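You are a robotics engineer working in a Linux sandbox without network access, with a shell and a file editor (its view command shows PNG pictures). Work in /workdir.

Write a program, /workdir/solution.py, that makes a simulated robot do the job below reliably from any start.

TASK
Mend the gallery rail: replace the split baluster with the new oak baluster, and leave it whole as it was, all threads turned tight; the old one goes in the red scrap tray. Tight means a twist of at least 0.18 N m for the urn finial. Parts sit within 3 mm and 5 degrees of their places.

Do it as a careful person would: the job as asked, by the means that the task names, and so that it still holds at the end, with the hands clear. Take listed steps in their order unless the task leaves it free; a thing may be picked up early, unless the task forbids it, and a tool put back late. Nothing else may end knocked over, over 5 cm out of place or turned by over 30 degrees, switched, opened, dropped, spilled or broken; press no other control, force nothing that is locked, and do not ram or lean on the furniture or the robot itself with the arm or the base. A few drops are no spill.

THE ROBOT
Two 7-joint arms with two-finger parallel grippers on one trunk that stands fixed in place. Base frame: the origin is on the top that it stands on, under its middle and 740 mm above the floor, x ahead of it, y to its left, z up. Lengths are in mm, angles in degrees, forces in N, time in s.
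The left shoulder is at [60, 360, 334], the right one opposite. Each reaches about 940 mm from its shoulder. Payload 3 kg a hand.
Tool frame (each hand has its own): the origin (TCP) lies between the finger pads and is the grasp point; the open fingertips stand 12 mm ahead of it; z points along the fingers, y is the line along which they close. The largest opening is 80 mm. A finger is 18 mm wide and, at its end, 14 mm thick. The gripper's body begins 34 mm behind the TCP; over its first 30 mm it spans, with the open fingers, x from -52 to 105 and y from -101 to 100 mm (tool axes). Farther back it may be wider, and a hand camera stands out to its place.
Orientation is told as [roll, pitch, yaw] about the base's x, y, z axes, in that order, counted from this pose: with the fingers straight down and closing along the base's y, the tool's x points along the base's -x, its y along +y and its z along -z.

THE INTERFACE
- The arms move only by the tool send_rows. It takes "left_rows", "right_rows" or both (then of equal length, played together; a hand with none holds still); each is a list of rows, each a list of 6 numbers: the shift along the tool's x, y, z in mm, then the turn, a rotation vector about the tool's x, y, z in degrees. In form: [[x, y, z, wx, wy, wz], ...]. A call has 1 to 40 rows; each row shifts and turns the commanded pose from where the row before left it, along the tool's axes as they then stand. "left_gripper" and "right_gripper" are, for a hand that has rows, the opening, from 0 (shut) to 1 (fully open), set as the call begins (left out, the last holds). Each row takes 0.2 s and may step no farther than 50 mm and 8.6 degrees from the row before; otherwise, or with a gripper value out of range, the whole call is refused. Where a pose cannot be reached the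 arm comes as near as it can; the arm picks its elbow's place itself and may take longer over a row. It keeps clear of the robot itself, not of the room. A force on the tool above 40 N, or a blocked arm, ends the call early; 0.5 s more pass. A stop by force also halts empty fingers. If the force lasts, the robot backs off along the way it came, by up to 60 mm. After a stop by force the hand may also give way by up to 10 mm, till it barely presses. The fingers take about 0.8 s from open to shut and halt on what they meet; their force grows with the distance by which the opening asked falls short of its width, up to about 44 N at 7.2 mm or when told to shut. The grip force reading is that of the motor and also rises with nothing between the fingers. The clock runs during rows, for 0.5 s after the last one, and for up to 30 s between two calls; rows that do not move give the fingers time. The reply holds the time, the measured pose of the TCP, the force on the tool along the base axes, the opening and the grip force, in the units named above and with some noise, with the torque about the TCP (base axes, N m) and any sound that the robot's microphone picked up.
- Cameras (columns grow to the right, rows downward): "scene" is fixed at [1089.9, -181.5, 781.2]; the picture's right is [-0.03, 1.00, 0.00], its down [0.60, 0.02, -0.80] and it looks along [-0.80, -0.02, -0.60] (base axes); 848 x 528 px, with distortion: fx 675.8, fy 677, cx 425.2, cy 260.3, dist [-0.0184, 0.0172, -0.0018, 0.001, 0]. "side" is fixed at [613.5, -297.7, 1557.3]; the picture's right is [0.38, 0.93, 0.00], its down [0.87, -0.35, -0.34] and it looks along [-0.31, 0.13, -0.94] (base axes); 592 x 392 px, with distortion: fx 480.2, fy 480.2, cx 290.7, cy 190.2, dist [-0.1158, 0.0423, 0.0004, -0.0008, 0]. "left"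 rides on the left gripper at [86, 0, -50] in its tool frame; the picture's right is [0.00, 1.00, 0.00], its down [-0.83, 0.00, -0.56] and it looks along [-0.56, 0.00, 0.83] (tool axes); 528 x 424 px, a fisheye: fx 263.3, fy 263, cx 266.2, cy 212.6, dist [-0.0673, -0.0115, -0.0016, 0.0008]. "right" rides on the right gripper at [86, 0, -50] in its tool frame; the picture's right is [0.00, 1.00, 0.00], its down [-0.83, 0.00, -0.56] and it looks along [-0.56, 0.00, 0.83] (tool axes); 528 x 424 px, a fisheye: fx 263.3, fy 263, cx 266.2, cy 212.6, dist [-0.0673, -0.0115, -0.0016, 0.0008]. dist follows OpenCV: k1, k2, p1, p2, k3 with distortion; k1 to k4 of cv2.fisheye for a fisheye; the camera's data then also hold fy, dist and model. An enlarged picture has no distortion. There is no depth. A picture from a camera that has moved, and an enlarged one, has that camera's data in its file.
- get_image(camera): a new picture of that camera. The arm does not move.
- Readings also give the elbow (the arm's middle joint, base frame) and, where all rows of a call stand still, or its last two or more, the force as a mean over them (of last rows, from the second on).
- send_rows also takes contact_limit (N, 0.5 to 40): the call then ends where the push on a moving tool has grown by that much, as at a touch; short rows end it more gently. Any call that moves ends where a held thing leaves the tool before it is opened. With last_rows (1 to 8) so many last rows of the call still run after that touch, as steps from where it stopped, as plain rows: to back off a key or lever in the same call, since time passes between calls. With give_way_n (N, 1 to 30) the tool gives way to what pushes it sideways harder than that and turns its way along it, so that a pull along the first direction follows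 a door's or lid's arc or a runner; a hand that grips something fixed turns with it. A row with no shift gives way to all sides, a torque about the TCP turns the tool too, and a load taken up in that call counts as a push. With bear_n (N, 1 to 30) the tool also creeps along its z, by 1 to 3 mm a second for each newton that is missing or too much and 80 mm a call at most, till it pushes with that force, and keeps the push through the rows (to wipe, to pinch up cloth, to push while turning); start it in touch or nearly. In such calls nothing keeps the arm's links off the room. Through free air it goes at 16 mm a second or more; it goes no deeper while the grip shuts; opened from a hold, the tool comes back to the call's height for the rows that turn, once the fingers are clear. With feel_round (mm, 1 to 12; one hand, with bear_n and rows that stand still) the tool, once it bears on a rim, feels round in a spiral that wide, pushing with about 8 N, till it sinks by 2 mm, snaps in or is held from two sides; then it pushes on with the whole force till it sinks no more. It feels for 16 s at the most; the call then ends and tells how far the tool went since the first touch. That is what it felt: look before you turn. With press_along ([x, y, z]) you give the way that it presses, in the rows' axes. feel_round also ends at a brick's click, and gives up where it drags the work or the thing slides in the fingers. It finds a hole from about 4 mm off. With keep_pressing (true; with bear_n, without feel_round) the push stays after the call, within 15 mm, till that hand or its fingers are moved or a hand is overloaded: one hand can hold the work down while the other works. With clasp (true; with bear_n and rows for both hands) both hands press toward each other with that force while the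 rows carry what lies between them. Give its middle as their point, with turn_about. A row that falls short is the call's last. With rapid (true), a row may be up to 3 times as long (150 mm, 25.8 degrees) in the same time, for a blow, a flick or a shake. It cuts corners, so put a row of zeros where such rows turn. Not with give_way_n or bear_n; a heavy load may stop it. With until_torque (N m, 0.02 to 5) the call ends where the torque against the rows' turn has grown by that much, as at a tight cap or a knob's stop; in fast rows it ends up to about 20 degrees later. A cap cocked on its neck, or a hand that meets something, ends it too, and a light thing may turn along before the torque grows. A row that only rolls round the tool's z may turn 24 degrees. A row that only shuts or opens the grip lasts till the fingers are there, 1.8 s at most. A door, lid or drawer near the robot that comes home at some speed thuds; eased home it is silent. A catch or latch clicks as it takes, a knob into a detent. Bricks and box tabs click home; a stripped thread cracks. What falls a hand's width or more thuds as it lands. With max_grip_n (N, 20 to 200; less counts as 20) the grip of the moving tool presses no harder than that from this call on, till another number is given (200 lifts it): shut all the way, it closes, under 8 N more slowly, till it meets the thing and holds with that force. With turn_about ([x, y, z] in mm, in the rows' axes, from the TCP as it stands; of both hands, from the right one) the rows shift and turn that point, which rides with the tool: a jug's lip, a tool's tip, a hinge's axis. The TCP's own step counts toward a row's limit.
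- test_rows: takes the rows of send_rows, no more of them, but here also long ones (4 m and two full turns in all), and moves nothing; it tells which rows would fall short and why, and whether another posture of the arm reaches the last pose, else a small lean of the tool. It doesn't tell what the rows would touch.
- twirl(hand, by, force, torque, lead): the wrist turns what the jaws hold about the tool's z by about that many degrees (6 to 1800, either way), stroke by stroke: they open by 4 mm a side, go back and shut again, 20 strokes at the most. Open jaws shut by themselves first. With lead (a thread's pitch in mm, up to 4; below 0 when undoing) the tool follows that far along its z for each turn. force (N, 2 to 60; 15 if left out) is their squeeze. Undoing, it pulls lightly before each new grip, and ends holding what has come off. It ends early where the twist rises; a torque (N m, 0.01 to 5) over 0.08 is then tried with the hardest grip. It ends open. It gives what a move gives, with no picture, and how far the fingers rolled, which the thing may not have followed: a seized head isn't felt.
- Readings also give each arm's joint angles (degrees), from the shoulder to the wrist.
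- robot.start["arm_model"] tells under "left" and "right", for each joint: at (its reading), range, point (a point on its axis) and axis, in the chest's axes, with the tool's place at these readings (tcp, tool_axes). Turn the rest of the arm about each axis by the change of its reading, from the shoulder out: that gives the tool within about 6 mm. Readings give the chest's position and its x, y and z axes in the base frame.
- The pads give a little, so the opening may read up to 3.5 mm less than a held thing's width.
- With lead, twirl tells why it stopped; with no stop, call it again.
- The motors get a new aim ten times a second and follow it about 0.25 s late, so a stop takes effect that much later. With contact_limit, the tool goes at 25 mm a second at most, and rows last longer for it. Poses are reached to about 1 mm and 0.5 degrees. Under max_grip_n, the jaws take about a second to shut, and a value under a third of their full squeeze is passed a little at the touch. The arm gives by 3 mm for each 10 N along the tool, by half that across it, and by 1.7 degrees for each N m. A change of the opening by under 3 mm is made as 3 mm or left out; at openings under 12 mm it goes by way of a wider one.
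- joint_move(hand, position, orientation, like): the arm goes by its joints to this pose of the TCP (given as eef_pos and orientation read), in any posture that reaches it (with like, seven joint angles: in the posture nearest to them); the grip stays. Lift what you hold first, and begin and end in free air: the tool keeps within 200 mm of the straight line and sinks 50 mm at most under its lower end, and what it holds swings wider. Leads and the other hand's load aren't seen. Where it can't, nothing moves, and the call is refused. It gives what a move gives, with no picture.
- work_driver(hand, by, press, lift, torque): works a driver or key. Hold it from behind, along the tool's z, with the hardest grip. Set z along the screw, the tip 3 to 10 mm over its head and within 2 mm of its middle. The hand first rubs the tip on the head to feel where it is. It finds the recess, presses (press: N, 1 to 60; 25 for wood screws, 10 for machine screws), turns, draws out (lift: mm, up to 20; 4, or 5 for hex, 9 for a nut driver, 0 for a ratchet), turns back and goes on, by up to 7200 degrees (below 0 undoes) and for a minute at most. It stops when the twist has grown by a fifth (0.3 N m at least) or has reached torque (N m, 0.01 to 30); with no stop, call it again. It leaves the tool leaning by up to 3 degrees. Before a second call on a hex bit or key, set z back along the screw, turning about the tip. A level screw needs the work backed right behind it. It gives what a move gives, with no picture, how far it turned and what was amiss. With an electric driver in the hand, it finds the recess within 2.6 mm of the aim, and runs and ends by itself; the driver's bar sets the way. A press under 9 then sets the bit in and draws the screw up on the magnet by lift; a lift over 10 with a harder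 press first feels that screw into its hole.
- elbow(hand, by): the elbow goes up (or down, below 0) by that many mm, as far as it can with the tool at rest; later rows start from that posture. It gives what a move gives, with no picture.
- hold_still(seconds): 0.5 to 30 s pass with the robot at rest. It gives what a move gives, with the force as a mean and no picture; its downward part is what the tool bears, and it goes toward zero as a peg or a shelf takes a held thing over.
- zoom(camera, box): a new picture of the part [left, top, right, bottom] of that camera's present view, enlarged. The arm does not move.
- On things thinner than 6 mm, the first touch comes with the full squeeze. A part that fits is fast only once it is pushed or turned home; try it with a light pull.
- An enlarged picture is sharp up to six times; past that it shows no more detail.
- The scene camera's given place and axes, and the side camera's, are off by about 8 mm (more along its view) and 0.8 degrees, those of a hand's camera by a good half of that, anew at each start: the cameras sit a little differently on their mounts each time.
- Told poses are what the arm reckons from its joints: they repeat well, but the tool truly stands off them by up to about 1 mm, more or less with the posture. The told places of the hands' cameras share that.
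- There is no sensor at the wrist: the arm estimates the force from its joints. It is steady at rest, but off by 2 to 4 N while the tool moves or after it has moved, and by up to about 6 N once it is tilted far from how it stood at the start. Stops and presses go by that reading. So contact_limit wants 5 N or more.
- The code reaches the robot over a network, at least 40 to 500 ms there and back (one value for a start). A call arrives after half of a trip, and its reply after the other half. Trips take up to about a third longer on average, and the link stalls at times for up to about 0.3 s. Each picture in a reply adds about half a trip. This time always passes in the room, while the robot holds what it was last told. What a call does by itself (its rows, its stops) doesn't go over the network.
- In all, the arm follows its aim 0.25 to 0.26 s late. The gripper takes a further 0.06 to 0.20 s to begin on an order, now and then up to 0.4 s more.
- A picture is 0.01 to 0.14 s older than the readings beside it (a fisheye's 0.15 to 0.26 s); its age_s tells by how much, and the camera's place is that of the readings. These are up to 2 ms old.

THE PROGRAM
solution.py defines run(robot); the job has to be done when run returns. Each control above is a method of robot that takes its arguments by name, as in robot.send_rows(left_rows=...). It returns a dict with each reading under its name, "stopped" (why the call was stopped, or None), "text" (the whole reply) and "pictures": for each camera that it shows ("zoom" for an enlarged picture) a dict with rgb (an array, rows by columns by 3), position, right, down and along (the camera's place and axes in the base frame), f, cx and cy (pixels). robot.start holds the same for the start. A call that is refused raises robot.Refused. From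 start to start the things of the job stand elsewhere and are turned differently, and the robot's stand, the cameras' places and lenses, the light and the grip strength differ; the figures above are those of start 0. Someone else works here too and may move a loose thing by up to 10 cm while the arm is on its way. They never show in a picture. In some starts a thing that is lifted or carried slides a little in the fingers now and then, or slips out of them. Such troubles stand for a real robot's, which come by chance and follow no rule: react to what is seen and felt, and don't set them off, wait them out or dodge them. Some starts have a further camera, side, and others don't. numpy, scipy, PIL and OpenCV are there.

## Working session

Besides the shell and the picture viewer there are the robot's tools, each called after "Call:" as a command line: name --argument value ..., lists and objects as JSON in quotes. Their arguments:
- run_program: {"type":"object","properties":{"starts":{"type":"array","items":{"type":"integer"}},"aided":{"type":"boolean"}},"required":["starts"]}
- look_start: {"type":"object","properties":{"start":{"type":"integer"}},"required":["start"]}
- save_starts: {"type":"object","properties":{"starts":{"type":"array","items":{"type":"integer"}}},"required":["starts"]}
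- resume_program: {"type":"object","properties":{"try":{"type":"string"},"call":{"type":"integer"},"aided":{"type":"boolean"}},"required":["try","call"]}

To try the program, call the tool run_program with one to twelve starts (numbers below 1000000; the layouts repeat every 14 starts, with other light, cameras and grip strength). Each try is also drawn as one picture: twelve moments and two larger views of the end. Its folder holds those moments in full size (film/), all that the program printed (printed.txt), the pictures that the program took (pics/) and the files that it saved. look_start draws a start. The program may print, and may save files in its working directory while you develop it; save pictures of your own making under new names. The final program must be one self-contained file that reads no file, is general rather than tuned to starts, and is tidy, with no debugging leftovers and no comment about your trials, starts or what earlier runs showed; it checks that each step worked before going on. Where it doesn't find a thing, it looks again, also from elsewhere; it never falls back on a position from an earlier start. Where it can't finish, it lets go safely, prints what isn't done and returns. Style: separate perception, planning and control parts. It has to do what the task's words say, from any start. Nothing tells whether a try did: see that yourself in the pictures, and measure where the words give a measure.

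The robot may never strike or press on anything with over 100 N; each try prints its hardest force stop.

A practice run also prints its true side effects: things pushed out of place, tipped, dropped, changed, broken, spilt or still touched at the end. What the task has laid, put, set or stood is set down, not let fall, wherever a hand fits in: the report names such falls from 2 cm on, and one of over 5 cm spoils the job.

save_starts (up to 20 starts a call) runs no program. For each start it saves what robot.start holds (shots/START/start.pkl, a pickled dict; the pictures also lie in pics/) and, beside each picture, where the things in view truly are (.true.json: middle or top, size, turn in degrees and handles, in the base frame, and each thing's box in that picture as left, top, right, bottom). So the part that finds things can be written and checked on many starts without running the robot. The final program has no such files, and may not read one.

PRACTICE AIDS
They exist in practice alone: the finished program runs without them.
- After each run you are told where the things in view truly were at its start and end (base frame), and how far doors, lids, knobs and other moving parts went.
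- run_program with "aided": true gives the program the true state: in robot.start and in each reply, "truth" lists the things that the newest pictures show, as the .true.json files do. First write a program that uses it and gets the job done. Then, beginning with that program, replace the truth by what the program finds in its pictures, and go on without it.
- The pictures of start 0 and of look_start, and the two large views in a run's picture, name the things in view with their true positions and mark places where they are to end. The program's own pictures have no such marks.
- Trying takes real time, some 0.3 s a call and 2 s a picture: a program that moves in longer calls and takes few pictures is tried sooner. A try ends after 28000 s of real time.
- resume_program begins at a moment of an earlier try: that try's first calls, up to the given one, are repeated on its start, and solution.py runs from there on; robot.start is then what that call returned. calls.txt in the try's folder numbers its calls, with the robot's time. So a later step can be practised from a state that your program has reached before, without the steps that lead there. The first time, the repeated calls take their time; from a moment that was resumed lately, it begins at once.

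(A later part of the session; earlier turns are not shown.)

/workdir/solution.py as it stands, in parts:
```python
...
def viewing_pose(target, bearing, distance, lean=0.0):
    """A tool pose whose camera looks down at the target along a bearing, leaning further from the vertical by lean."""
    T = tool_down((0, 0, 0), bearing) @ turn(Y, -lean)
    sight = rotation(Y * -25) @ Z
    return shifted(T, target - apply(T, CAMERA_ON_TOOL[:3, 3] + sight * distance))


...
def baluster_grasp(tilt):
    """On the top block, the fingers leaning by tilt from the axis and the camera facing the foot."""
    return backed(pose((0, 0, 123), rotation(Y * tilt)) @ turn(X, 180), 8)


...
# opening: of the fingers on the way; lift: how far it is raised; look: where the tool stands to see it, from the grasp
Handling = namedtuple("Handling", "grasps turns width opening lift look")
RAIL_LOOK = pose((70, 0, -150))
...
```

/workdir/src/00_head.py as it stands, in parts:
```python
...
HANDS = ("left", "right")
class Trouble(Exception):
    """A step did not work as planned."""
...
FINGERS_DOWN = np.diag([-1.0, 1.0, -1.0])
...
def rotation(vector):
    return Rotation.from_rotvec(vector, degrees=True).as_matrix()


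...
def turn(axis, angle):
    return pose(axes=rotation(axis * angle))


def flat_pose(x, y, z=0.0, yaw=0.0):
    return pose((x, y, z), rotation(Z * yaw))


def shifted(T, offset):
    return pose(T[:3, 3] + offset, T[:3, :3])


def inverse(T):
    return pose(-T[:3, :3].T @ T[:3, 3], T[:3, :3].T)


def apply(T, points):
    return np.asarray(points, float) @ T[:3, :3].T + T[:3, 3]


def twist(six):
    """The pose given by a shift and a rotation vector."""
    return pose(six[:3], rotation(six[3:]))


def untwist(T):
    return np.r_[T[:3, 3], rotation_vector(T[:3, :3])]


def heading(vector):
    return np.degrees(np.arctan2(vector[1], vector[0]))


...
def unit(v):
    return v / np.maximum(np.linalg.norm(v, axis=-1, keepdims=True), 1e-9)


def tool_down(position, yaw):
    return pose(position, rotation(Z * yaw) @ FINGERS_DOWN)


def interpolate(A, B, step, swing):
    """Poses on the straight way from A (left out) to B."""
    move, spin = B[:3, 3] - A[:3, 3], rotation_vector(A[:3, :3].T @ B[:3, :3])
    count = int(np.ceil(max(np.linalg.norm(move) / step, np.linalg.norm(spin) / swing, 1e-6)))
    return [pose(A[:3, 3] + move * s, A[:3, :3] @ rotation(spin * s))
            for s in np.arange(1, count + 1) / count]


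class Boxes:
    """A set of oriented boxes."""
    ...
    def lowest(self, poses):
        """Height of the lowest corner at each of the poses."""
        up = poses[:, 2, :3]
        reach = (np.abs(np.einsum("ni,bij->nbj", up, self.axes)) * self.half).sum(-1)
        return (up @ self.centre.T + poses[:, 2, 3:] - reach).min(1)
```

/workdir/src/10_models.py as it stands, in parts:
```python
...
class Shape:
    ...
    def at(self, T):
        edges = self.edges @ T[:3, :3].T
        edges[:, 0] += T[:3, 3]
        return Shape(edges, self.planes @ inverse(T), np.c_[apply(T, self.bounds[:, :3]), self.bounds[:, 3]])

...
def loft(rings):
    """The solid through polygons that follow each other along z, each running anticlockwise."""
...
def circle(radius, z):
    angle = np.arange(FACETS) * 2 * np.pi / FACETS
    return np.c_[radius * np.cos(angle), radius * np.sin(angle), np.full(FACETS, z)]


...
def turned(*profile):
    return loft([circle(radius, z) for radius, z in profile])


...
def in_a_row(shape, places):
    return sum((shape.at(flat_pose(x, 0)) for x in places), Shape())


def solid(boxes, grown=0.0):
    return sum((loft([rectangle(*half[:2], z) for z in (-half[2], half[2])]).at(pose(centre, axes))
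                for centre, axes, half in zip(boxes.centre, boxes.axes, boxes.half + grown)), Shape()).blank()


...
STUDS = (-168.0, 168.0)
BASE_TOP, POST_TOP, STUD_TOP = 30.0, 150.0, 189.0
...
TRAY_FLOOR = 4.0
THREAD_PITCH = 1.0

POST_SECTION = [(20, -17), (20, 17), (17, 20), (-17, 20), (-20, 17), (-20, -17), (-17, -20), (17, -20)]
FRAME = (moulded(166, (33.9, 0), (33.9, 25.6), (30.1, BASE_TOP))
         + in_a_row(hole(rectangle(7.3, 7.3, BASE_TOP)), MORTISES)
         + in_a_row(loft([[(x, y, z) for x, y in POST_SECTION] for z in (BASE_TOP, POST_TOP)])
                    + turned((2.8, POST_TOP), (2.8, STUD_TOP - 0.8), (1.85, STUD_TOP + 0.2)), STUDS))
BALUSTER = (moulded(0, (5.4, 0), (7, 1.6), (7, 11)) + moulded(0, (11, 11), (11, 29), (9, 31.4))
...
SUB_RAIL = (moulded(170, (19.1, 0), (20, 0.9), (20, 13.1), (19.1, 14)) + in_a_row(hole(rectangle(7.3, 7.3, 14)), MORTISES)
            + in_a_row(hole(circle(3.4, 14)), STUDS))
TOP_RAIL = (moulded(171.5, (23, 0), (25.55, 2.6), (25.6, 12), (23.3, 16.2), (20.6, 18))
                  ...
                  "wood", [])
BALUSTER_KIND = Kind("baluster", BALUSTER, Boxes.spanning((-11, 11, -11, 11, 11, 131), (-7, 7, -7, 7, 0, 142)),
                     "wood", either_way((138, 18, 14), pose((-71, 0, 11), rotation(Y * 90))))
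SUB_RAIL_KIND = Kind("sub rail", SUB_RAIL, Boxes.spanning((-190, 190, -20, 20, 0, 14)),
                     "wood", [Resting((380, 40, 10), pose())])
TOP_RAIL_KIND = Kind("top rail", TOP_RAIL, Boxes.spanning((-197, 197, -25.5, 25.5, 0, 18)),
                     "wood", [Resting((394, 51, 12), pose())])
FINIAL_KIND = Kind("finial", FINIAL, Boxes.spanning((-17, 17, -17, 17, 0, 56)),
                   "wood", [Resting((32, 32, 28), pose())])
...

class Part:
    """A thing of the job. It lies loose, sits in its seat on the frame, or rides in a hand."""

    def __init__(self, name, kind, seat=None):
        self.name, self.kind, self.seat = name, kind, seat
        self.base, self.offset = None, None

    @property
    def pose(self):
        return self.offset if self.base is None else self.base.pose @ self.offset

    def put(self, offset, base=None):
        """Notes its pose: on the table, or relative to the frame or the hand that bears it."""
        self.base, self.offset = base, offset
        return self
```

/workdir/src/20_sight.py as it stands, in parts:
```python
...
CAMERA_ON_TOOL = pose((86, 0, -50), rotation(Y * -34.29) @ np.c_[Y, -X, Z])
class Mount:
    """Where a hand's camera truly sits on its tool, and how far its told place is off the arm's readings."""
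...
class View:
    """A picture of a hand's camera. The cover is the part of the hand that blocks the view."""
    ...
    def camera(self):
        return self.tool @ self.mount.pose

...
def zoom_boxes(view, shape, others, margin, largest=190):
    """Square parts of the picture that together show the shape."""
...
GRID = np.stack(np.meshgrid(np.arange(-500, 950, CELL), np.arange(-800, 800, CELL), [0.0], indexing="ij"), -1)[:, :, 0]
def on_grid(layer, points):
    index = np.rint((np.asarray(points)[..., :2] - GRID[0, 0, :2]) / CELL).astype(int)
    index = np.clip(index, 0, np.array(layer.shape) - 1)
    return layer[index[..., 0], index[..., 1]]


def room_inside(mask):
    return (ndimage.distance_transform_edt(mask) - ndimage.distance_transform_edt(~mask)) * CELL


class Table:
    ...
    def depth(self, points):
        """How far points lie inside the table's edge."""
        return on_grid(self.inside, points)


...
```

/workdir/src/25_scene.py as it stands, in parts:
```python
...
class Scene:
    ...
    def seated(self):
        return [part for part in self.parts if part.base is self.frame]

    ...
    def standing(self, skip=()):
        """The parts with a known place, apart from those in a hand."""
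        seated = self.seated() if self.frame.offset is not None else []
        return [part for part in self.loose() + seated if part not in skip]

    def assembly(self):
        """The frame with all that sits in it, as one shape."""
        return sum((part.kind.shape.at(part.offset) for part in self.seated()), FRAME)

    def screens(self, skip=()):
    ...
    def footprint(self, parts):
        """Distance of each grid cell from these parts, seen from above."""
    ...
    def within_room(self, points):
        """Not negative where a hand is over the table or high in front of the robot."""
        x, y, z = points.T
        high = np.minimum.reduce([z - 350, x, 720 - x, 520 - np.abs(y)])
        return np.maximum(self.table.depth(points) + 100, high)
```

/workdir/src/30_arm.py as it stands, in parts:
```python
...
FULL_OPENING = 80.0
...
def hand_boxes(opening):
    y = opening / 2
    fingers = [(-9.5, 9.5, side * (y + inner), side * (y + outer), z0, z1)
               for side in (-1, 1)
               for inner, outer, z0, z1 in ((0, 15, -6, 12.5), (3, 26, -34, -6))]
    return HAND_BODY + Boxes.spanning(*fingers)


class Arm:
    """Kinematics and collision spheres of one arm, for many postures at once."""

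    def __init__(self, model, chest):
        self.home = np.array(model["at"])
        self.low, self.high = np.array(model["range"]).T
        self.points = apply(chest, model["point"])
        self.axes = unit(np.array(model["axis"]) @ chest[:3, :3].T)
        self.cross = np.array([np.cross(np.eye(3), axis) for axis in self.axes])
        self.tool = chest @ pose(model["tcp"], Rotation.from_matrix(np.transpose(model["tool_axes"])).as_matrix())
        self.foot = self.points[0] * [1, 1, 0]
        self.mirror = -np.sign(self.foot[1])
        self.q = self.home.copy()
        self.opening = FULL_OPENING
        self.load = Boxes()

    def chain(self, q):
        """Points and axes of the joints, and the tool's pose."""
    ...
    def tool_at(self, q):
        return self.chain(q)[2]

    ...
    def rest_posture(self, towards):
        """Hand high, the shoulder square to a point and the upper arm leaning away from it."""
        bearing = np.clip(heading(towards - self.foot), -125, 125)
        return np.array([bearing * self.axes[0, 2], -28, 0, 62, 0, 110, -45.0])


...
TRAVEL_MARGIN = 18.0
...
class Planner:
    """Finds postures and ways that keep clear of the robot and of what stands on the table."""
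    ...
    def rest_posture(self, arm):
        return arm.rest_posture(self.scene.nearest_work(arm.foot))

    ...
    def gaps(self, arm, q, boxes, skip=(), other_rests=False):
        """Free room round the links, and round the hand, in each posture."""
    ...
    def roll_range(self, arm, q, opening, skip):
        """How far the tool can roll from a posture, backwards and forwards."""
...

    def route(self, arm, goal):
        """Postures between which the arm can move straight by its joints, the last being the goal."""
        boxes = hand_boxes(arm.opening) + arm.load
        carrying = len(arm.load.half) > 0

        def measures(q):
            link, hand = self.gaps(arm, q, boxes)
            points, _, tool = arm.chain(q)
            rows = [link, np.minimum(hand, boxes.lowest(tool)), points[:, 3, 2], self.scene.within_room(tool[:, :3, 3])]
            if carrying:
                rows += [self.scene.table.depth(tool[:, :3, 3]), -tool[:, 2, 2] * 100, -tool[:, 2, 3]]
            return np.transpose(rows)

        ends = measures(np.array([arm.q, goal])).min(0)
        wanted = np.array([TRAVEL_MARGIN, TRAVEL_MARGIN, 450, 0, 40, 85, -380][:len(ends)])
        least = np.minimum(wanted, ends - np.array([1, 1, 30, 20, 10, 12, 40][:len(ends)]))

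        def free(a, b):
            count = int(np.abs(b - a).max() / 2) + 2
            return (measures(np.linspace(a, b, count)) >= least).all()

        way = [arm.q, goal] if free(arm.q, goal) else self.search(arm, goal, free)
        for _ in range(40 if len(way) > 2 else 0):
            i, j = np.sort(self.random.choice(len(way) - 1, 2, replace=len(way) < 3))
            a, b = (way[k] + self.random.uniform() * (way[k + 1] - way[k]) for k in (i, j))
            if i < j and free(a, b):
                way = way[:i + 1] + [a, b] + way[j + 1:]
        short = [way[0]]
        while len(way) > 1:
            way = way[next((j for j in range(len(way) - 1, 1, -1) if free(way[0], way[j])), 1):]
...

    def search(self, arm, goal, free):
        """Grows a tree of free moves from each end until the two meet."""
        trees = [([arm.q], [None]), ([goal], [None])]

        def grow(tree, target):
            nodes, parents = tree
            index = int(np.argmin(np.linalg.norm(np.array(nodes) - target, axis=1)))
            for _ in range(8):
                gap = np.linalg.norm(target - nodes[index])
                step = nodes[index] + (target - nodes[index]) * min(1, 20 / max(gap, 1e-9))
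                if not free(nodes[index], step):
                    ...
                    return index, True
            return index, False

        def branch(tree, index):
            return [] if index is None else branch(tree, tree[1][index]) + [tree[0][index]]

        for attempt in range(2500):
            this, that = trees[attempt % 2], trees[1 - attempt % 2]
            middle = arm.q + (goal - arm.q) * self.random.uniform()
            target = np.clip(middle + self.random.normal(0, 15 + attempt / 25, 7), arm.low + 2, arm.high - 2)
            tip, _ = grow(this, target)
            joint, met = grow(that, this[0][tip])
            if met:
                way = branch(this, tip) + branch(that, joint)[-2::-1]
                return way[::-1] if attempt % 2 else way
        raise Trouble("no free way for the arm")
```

```bash
cd /workdir; python3 - <<'E'
s=open('src/10_models.py').read()
s=s.replace('''                    + turned((2.8, POST_TOP), (2.8, STUD_TOP - 0.8), (1.85, STUD_TOP + 0.2)), STUDS))''','''                    + STUD, STUDS))''')
s=s.replace('POST_SECTION = [','STUD = turned((2.9, POST_TOP), (2.9, STUD_TOP - 0.9), (2.05, STUD_TOP))\nPOST_SECTION = [')
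s=s.replace('''         + in_a_row(loft([[(x, y, z) for x, y in POST_SECTION] for z in (BASE_TOP, POST_TOP)])
                    + STUD, STUDS))''','''         + in_a_row(loft([[(x, y, z) for x, y in POST_SECTION] for z in (BASE_TOP, POST_TOP)]) + STUD, STUDS))''')
s=s.replace('circle(3.4,','circle(3.55,')
a=s.index('class Part:')
s=s[:a]+'''class Place:
    """A pose on the table, or one relative to whatever bears it: the frame, the tray or a hand."""

    def __init__(self, offset=None, base=None):
        self.put(offset, base)

    def put(self, offset, base=None):
        self.offset, self.base = offset, base

    @property
    def pose(self):
        return self.offset if self.base is None else self.base.pose @ self.offset


class Part(Place):
    """A thing of the job. Its offset is None while its place is unknown.

    astray: it is on the frame, but not properly in its seat; tight: its thread is
    """

    def __init__(self, name, kind, seat=None):
        super().__init__()
        self.name, self.kind, self.seat = name, kind, seat
        self.astray, self.tight = False, False

    @property
    def middle(self):
        return apply(self.pose, self.kind.boxes.centre.mean(0))

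    def note(self, T):
        """Notes where it has been seen, on whatever bears it."""
        self.offset = T if self.base is None else inverse(self.base.pose) @ T
'''
open('src/10_models.py','w').write(s)

s=open('src/30_arm.py').read()
s=s.replace('''    def route(self, arm, goal):
        """Postures between which the arm can move straight by its joints, the last being the goal."""
        boxes = hand_boxes(arm.opening) + arm.load
        carrying = len(arm.load.half) > 0

        def measures(q):
            link, hand = self.gaps(arm, q, boxes)
            points, _, tool = arm.chain(q)
            rows = [link, np.minimum(hand, boxes.lowest(tool)), points[:, 3, 2], self.scene.within_room(tool[:, :3, 3])]
            if carrying:
                rows += [self.scene.table.depth(tool[:, :3, 3]), -tool[:, 2, 2] * 100, -tool[:, 2, 3]]
            return np.transpose(rows)

        ends = measures(np.array([arm.q, goal])).min(0)
        wanted = np.array([TRAVEL_MARGIN, TRAVEL_MARGIN, 450, 0, 40, 85, -380][:len(ends)])
        least = np.minimum(wanted, ends - np.array([1, 1, 30, 20, 10, 12, 40][:len(ends)]))
''','''    def route(self, arm, start, goal, opening, load=Boxes(), skip=(), other_rests=False):
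        """Postures between which the arm can move straight by its joints, the last being the goal.

        A load stays low, over the table and about as upright as at the ends.
        """
        boxes = hand_boxes(opening) + load

        def measures(q):
            link, hand = self.gaps(arm, q, boxes, skip, other_rests)
            points, _, tool = arm.chain(q)
            rows = [link, hand, boxes.lowest(tool), points[:, 3, 2], self.scene.within_room(tool[:, :3, 3])]
            if len(load.half):
                rows += [self.scene.table.depth(tool[:, :3, 3]), -tool[:, 2, 2] * 100, -tool[:, 2, 3]]
            return np.transpose(rows)

        ends = measures(np.array([start, goal])).min(0)
        wanted = np.array([TRAVEL_MARGIN, TRAVEL_MARGIN, 70, 450, 0, 40, 85, -380][:len(ends)])
        least = np.minimum(wanted, ends - np.array([1, 1, 5, 30, 20, 10, 12, 40][:len(ends)]))
''')
s=s.replace('way = [arm.q, goal] if free(arm.q, goal) else self.search(arm, goal, free)','way = [start, goal] if free(start, goal) else self.search(arm, start, goal, free)')
s=s.replace('def search(self, arm, goal, free):','def search(self, arm, start, goal, free):').replace('trees = [([arm.q], [None])','trees = [([start], [None])').replace('middle = arm.q + (goal - arm.q) * self.random.uniform()','middle = start + (goal - start) * self.random.uniform()')
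s=s.replace('''        self.opening = FULL_OPENING
        self.load = Boxes()
''','')
s=s.replace('''    def __init__(self, model, chest):
        self.home''','''    def __init__(self, name, model, chest):
        self.name = name
        self.home''')
open('src/30_arm.py','w').write(s)
E
cat > src/35_plan.py <<'E'


# =============================================================================
# Planning: views, grasps and places to park
# =============================================================================

APPROACH = 45.0         # the last straight stretch to a grasp
CARRY_HEIGHT = 80.0     # above all that lies loose
FINIAL_GRIP = 30.0
LEAST_STROKE, LONGEST_STROKE = 40, 150


def viewing_pose(target, bearing, distance, lean=0.0):
    """A tool pose whose camera looks down at the target along a bearing, leaning further from the vertical by lean."""
    T = tool_down((0, 0, 0), bearing) @ turn(Y, -lean)
    sight = rotation(Y * -25) @ Z
    return shifted(T, target - apply(T, CAMERA_ON_TOOL[:3, 3] + sight * distance))


def backed(T, distance):
    return T @ pose(-Z * distance)


def raised(T, height):
    return shifted(T, Z * height)


def all_round(T, step):
    return [turn(Z, angle) @ T for angle in range(0, 360, step)]


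def baluster_grasp(tilt):
    """On the top block, the fingers leaning by tilt from the axis and the camera facing the foot."""
    return backed(pose((0, 0, 123), rotation(Y * tilt)) @ turn(X, 180), 8)


# grasps: tool poses in the part's axes; symmetry: the turn about its z that leaves it the same;
# width: what the fingers hold; opening: theirs on the way; look: where the tool stands to see it, from the grasp;
# pins: its points that have to meet the frame
Handling = namedtuple("Handling", "grasps symmetry width opening look pins")
RAIL_LOOK, RAIL_PINS = pose((70, 0, -150)), [X * x for x in STUDS]
HANDLING = {
    "finial": Handling(all_round(tool_down(Z * FINIAL_GRIP, 0), 30), 30, 34, 56, pose(-Z * 70), [Z * 0]),
    "top rail": Handling(all_round(tool_down(Z * 15.5, 0) @ turn(Y, 12), 180), 180, 51, 74, RAIL_LOOK, RAIL_PINS),
    "sub rail": Handling(all_round(tool_down(Z * 14, 0), 180), 180, 40, 64, RAIL_LOOK, RAIL_PINS),
    "baluster": Handling(all_round(baluster_grasp(55), 90) + all_round(baluster_grasp(48), 90), 90, 22, 31,
                         pose(-Z * 90), [Z * 0]),
}


def handling(part):
    return HANDLING[part.kind.name]


def way_in(part, T):
    """From where the part is looked at to its grasp T."""
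    return [T @ handling(part).look, backed(T, APPROACH), T]


def way_out(part, T, on_frame):
    """From the grasp T into free air."""
    if not on_frame:
        return [raised(T, CARRY_HEIGHT)]
    if part.kind is BALUSTER_KIND:
        return [raised(T, 26), shifted(T, Z * 62 - unit(T[:3, 2] * [1, 1, 0]) * 70)]
    return [raised(T, STUD_TOP + 30 - part.seat[2, 3])]


def parking_gap(part, other):
    """Room to leave between two parts on the table, so that the hand gets at either."""
    names = {part.kind.name, other.kind.name}
    if "finial" in names:
        return 60 if names == {"finial"} else 45 if names & {"top rail", "sub rail"} else 125
    return 85 if "baluster" in names else 50


Goal = namedtuple("Goal", "place merit")
Access = namedtuple("Access", "place postures score")
Transfer = namedtuple("Transfer", "arm grasp pick drop")


class Dispatcher:
    """Chooses the arm, the grasp and the goal for moving a part."""

    def __init__(self, planner):
        self.planner, self.scene = planner, planner.scene
        self.handicap = {name: 0.0 for name in HANDS}

    def seat(self, part):
        return [Goal(Place(part.seat, self.scene.frame), 0.0)]

    def scrap_places(self):
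        return [Goal(Place(flat_pose(x, y, TRAY_FLOOR, yaw) @ resting.pose, self.scene.tray), -abs(y) / 30 - abs(yaw) / 20)
                for x, y, yaw in ((0, 0, 0), (0, 15, 0), (0, -15, 0), (0, 0, 18), (0, 0, -18))
                for resting in BALUSTER_KIND.restings]

    def parking(self, part, count=60):
        """Bare places for a part, the best first."""
        scene, resting = self.scene, part.kind.restings[0]
        length, width, _ = resting.size
        room = np.minimum(room_inside(scene.table.bare) - 20, scene.table.inside - 35)
        for other in scene.standing([part]):
            if other.base is not scene.frame:
                room = np.minimum(room, scene.footprint([other]) - parking_gap(part, other))
        centres = GRID[::4, ::4][room[::4, ::4] > width / 2]
        yaws = np.arange(0, 180, 10 if length > width else 180)
        spine = np.linspace(-1, 1, 13)[:, None] * [rotation(Z * yaw)[:, 0] for yaw in yaws][0:][0] * 0
        spine = np.array([np.outer(np.linspace(-1, 1, 13), rotation(Z * yaw)[:, 0]) for yaw in yaws]) * (length - width) / 2
        spare = on_grid(room, centres[:, None, None] + spine).min(2) - width * 0.7
        merit = (np.minimum(spare, 50) / 50 + np.minimum(scene.table.depth(centres), 200)[:, None] / 200
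                 - np.linalg.norm(centres - part.middle * [1, 1, 0], axis=1)[:, None] / 400)
        merit[spare < 0] = -np.inf
        goals = []
        while len(goals) < count and merit.size and np.isfinite(merit.max()):
            i, j = np.unravel_index(np.argmax(merit), merit.shape)
            for resting in part.kind.restings[:2 if part.kind is BALUSTER_KIND else 1]:
                goals.append(Goal(Place(flat_pose(*centres[i], yaws[j]) @ resting.pose), merit[i, j]))
            alike = np.abs((yaws - yaws[j] + 90) % 180 - 90) < 25
            merit[np.ix_(np.linalg.norm(centres - centres[i], axis=1) < 55, alike)] = -np.inf
        return goals

    def parking_with_room_left(self, part):
        """The same, but keeping room for the rails that have still to come off."""
        scene, stand_ins = self.scene, []
        try:
            for rail in (scene.top_rail, scene.sub_rail):
                if rail is not part and rail.base is scene.frame:
                    stand_ins.append(Part(rail.name, rail.kind))
                    stand_ins[-1].put(self.transfer(rail, self.parking(rail), False).drop.place.pose)
                    scene.parts.append(stand_ins[-1])
            return self.parking(part) or None
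        except Trouble:
            return None
        finally:
            scene.parts = [other for other in scene.parts if other not in stand_ins]

    def access(self, arm, part, place, grasp, near=None):
        """How the arm gets to a part at a place and away with it, or None."""
        T, on_frame = place.pose @ grasp, place.base is self.scene.frame
        skip = [part] + self.scene.lying_on(part)
        reach = self.planner.reach(arm, way_in(part, T) + way_out(part, T, on_frame), handling(part).opening, skip, 2.5,
                                   near, part.kind.boxes.at(inverse(grasp)), 2)
        if reach and on_frame and part.kind is FINIAL_KIND:
            stroke = np.ptp(self.planner.roll_range(arm, reach.postures[2], handling(part).opening, skip))
            reach = stroke >= LEAST_STROKE and reach._replace(score=reach.score + min(stroke, LONGEST_STROKE) / 60)
        return Access(place, reach.postures, reach.score) if reach else None

    def picks(self, part):
        """Arms and grasps that get at a part where it is, the best first."""
        found = [(arm, grasp, self.access(arm, part, part, grasp))
                 for arm in self.planner.arms.values() for grasp in handling(part).grasps]
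        return sorted((f for f in found if f[2]), key=lambda f: self.handicap[f[0].name] - f[2].score)

    def drops(self, arm, part, grasp, goals, near, enough=8):
        """Ways to bring a part that is held by this grasp to one of the goals, the best first."""
        found = []
        for goal in goals:
            for spin in all_round(pose(), handling(part).symmetry):
                access = self.access(arm, part, Place(goal.place.offset @ spin, goal.place.base), grasp, near)
                if access:
                    found.append(access._replace(score=access.score + goal.merit))
            if len(found) >= enough:
                break
        return sorted(found, key=lambda access: -access.score)

    def transfer(self, part, goals, with_route=True):
        options = []
        for arm, grasp, pick in self.picks(part):
            same_arm = [option for option in options if option.arm is arm]
            if len(same_arm) < (2 if part.kind is FINIAL_KIND else 6):
                options += [Transfer(arm, grasp, pick, drop)
                            for drop in self.drops(arm, part, grasp, goals, pick.postures[-1])[:2]]
        options.sort(key=lambda t: self.handicap[t.arm.name] - t.pick.score - t.drop.score)
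        for option in options[:4]:
            try:
                if with_route:
                    self.planner.route(option.arm, option.pick.postures[-1], option.drop.postures[-1],
                                       handling(part).width, part.kind.boxes.at(inverse(option.grasp)), [part], True)
                return option
            except Trouble:
                continue
        raise Trouble(f"no way to move the {part.name}")
E
python3 - <<'E'
s=open('/workdir/src/35_plan.py').read()
s=s.replace("        spine = np.linspace(-1, 1, 13)[:, None] * [rotation(Z * yaw)[:, 0] for yaw in yaws][0:][0] * 0\n","")
open('/workdir/src/35_plan.py','w').write(s)
s=open('/workdir/src/25_scene.py').read()
s=s.replace('''    def assembly(self):
        """The frame with all that sits in it, as one shape."""
        return sum((part.kind.shape.at(part.offset) for part in self.seated()), FRAME)
''','''    def lying_on(self, part):
        """What has to come off the frame before this part can."""
        if part.base is not self.frame:
            return []
        return [other for other in self.seated() if other.seat[2, 3] > part.seat[2, 3]]

    def in_tray(self, part):
        if part.base is not None or part.offset is None or self.tray.offset is None:
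            return False
        return (np.abs(apply(inverse(self.tray.pose), part.middle)) < [80, 50, 40]).all()

    def assembly(self, skip=()):
        """The frame with all that sits in it, as one shape."""
        return sum((part.kind.shape.at(part.offset) for part in self.seated() if part not in skip), FRAME)
''')
open('/workdir/src/25_scene.py','w').write(s)
E
cat > src/40_control.py <<'E'


# =============================================================================
# Control
# =============================================================================

STILL = [0.0] * 6
WIGGLE = np.array([1.5, 1.5, -2.0, 0.5, 0.5, 1.2])


class Link:
    """Passes calls to the robot and keeps its newest readings."""

    def __init__(self, robot):
        self.robot = robot
        self.readings = dict(robot.start)
        self.hands = {name: Hand(self, name) for name in HANDS}

    def call(self, control, **arguments):
        try:
            reply = getattr(self.robot, control)(**arguments)
        except self.robot.Refused as refusal:
            raise Trouble(f"{control} was refused: {refusal}")
        self.readings.update(reply)
        for hand in self.hands.values():
            hand.arm.q = hand.read("joint angles")
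        return reply


class Hand:
    """One arm with its gripper and camera. Its aim is the pose that it has been told to take."""

    def __init__(self, link, name):
        self.link, self.name = link, name
        start = link.readings
        picture = start["pictures"][name]
        self.mount = Mount(View(picture, Mount()).tool[:3, 3] - self.read("eef_pos"))
        self.calibrated = False
        self.first_view = View(picture, self.mount)
        self.arm = Arm(name, start["arm_model"][name], pose(start["chest position"], np.transpose(start["chest axes"])))
        self.aim = self.pose
        self.at_rest = True

    def read(self, what):
        return np.array(self.link.readings[f"{self.name}_{what}"], float)

    @property
    def pose(self):
        axes = Rotation.from_euler("xyz", self.read("orientation"), degrees=True).as_matrix()
        return pose(self.read("eef_pos"), axes @ FINGERS_DOWN)

    @property
    def width(self):
        return float(self.read("gripper_width"))

    def error(self):
        """From where the tool is to where it should be, in its own axes."""
        return untwist(inverse(self.pose) @ self.aim)

    def send(self, rows, **options):
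        """Plays rows. Tells whether they ended early at the touch that was asked for."""
        rows = np.round(rows, 4).tolist()
        self.at_rest = not np.any(rows[-1])
        for first in range(0, len(rows), 40):
            stopped = self.link.call("send_rows", **{f"{self.name}_rows": rows[first:first + 40]}, **options)["stopped"]
            if stopped:
                self.aim = self.pose
                if "as much as was asked" not in stopped:
                    raise Trouble(f"the {self.name} hand was stopped: {stopped}")
                return True
        return False

    def line(self, target, step=25.0, swing=6.0, trim=0.0, **options):
        """Goes straight to a pose, taking out that share of the present error. Tells whether a touch ended it."""
        way = [self.aim] + interpolate(self.aim, target, step, swing)
        rows = [untwist(inverse(a) @ b) for a, b in zip(way, way[1:])]
        rows[0] += trim * np.clip(self.error(), -2, 2)
        if self.send(rows, **options):
            return True
        self.aim = target
        error = self.error()
        if np.linalg.norm(error[:3]) > 12 or np.linalg.norm(error[3:]) > 5:
            self.aim = self.pose
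            raise Trouble(f"the {self.name} arm fell short")
        return False

    def glide(self, target):
        """Goes straight to a pose where nothing should be in the way."""
        if self.line(target, step=5, contact_limit=9):
            raise Trouble(f"something is in the way of the {self.name} hand")

    def roll(self, angle):
        count = int(abs(angle) / 20) + 1
        self.send([[0, 0, 0, 0, 0, angle / count]] * count)
        self.aim = self.aim @ turn(Z, angle)

    def roll_to(self, target):
        """Rolls round the fingers' axis to the target's side, then goes to it."""
        self.roll(heading(self.aim[:3, :3].T @ target[:3, 0]))
        self.line(target, trim=0.6)

    def settle(self, points, tolerance=0.3, tries=12):
        """Shakes off the joints' friction till these points of the tool stand over where they should."""
        for attempt in range(tries):
            miss = (apply(self.pose, points) - apply(self.aim, points))[:, :2]
            if np.linalg.norm(miss, axis=1).max() < tolerance + 0.04 * attempt:
                break
            self.send([WIGGLE, untwist(inverse(twist(WIGGLE))) + 0.5 * np.clip(self.error(), -2, 2), STILL])

    def follow(self, postures):
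        """Moves by the joints through postures, in steps short enough to keep to the planned way."""
        for goal in postures:
            ends = self.arm.tool_at([self.arm.q, goal])[:, :3, 3]
            count = int(max(np.abs(goal - self.arm.q)[:6].max() / 45, abs(goal - self.arm.q)[6] / 90,
                            np.linalg.norm(ends[1] - ends[0]) / 200)) + 1
            for q in np.linspace(self.arm.q, goal, count + 1)[1:]:
                T = self.arm.tool_at(q)[0]
                angles = Rotation.from_matrix(T[:3, :3] @ FINGERS_DOWN).as_euler("xyz", degrees=True)
                stopped = self.link.call("joint_move", hand=self.name, position=T[:3, 3].tolist(),
                                         orientation=angles.tolist(), like=q.tolist())["stopped"]
                self.aim, self.at_rest = self.pose if stopped else T, False
                if stopped:
                    raise Trouble(f"the {self.name} arm was stopped: {stopped}")

    def open(self, width):
        if abs(width - self.width) > 2:
            self.send([STILL], **{f"{self.name}_gripper": min(width / FULL_OPENING, 1.0)})

    def close(self, force=200):
        self.send([STILL, STILL], max_grip_n=force, **{f"{self.name}_gripper": 0.0})

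    def grips(self, width):
        return -4 < self.width - width < 2.5 and self.read("grip_force") > 5

    def twirl(self, angle, torque):
        """One stroke along a thread. Gives why it ended early, if it did."""
        reply = self.link.call("twirl", hand=self.name, by=float(angle), lead=float(np.sign(angle) * THREAD_PITCH),
                               force=40, torque=torque)
        self.aim, self.at_rest = self.pose, True
        return reply["stopped"] or ""

    def twist_felt(self):
        """The torque against a forward roll."""
        return -self.read("moment") @ self.pose[:3, 2]

    def cover(self):
        boxes = hand_boxes(self.width)
        return solid(Boxes(*(a[[0, -4, -3, -2, -1]] for a in (boxes.centre, boxes.axes, boxes.half))), 0.8)

    def picture(self, control, **arguments):
        if not self.at_rest:
            self.send([STILL])
        picture, = self.link.call(control, camera=self.name, **arguments)["pictures"].values()
        return View(picture, self.mount, self.cover())

    def look(self):
        return self.picture("get_image")

    def close_ups(self, shape, others, margin):
        """Enlarged pictures of where the shape is expected."""
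        expected = copy(self.first_view)
        expected.tool, expected.cover = self.pose, self.cover()
        return [self.picture("zoom", box=box) for box in zoom_boxes(expected, shape, others, margin)]


class Body:
    """Both arms, moved on planned ways. While one works, the other rests."""

    def __init__(self, robot, scene):
        self.hands, self.scene = Link(robot).hands, scene
        self.planner = Planner({name: hand.arm for name, hand in self.hands.items()}, scene)

    def held(self, hand):
        return next((part for part in self.scene.parts if part.base is hand), None)

    def other(self, hand):
        return next(other for other in self.hands.values() if other is not hand)

    def travel(self, hand, q):
        part = self.held(hand)
        load = part.kind.boxes.at(part.offset) if part else Boxes()
        hand.follow(self.planner.route(hand.arm, hand.arm.q, q, hand.width, load))

    def rest(self, hand):
        q = self.planner.rest_posture(hand.arm)
        if np.abs(q - hand.arm.q).max() > 8:
            self.travel(hand, q)

    def visit(self, hand, poses):
        """Goes to the first of these poses that it can reach; tells whether there was one."""
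        for T in poses:
            reach = self.planner.reach(hand.arm, [T], hand.width, margin=TRAVEL_MARGIN)
            if reach:
                self.rest(self.other(hand))
                self.travel(hand, reach.postures[0])
                return True
        return False
E
```

```text
(no output)
```

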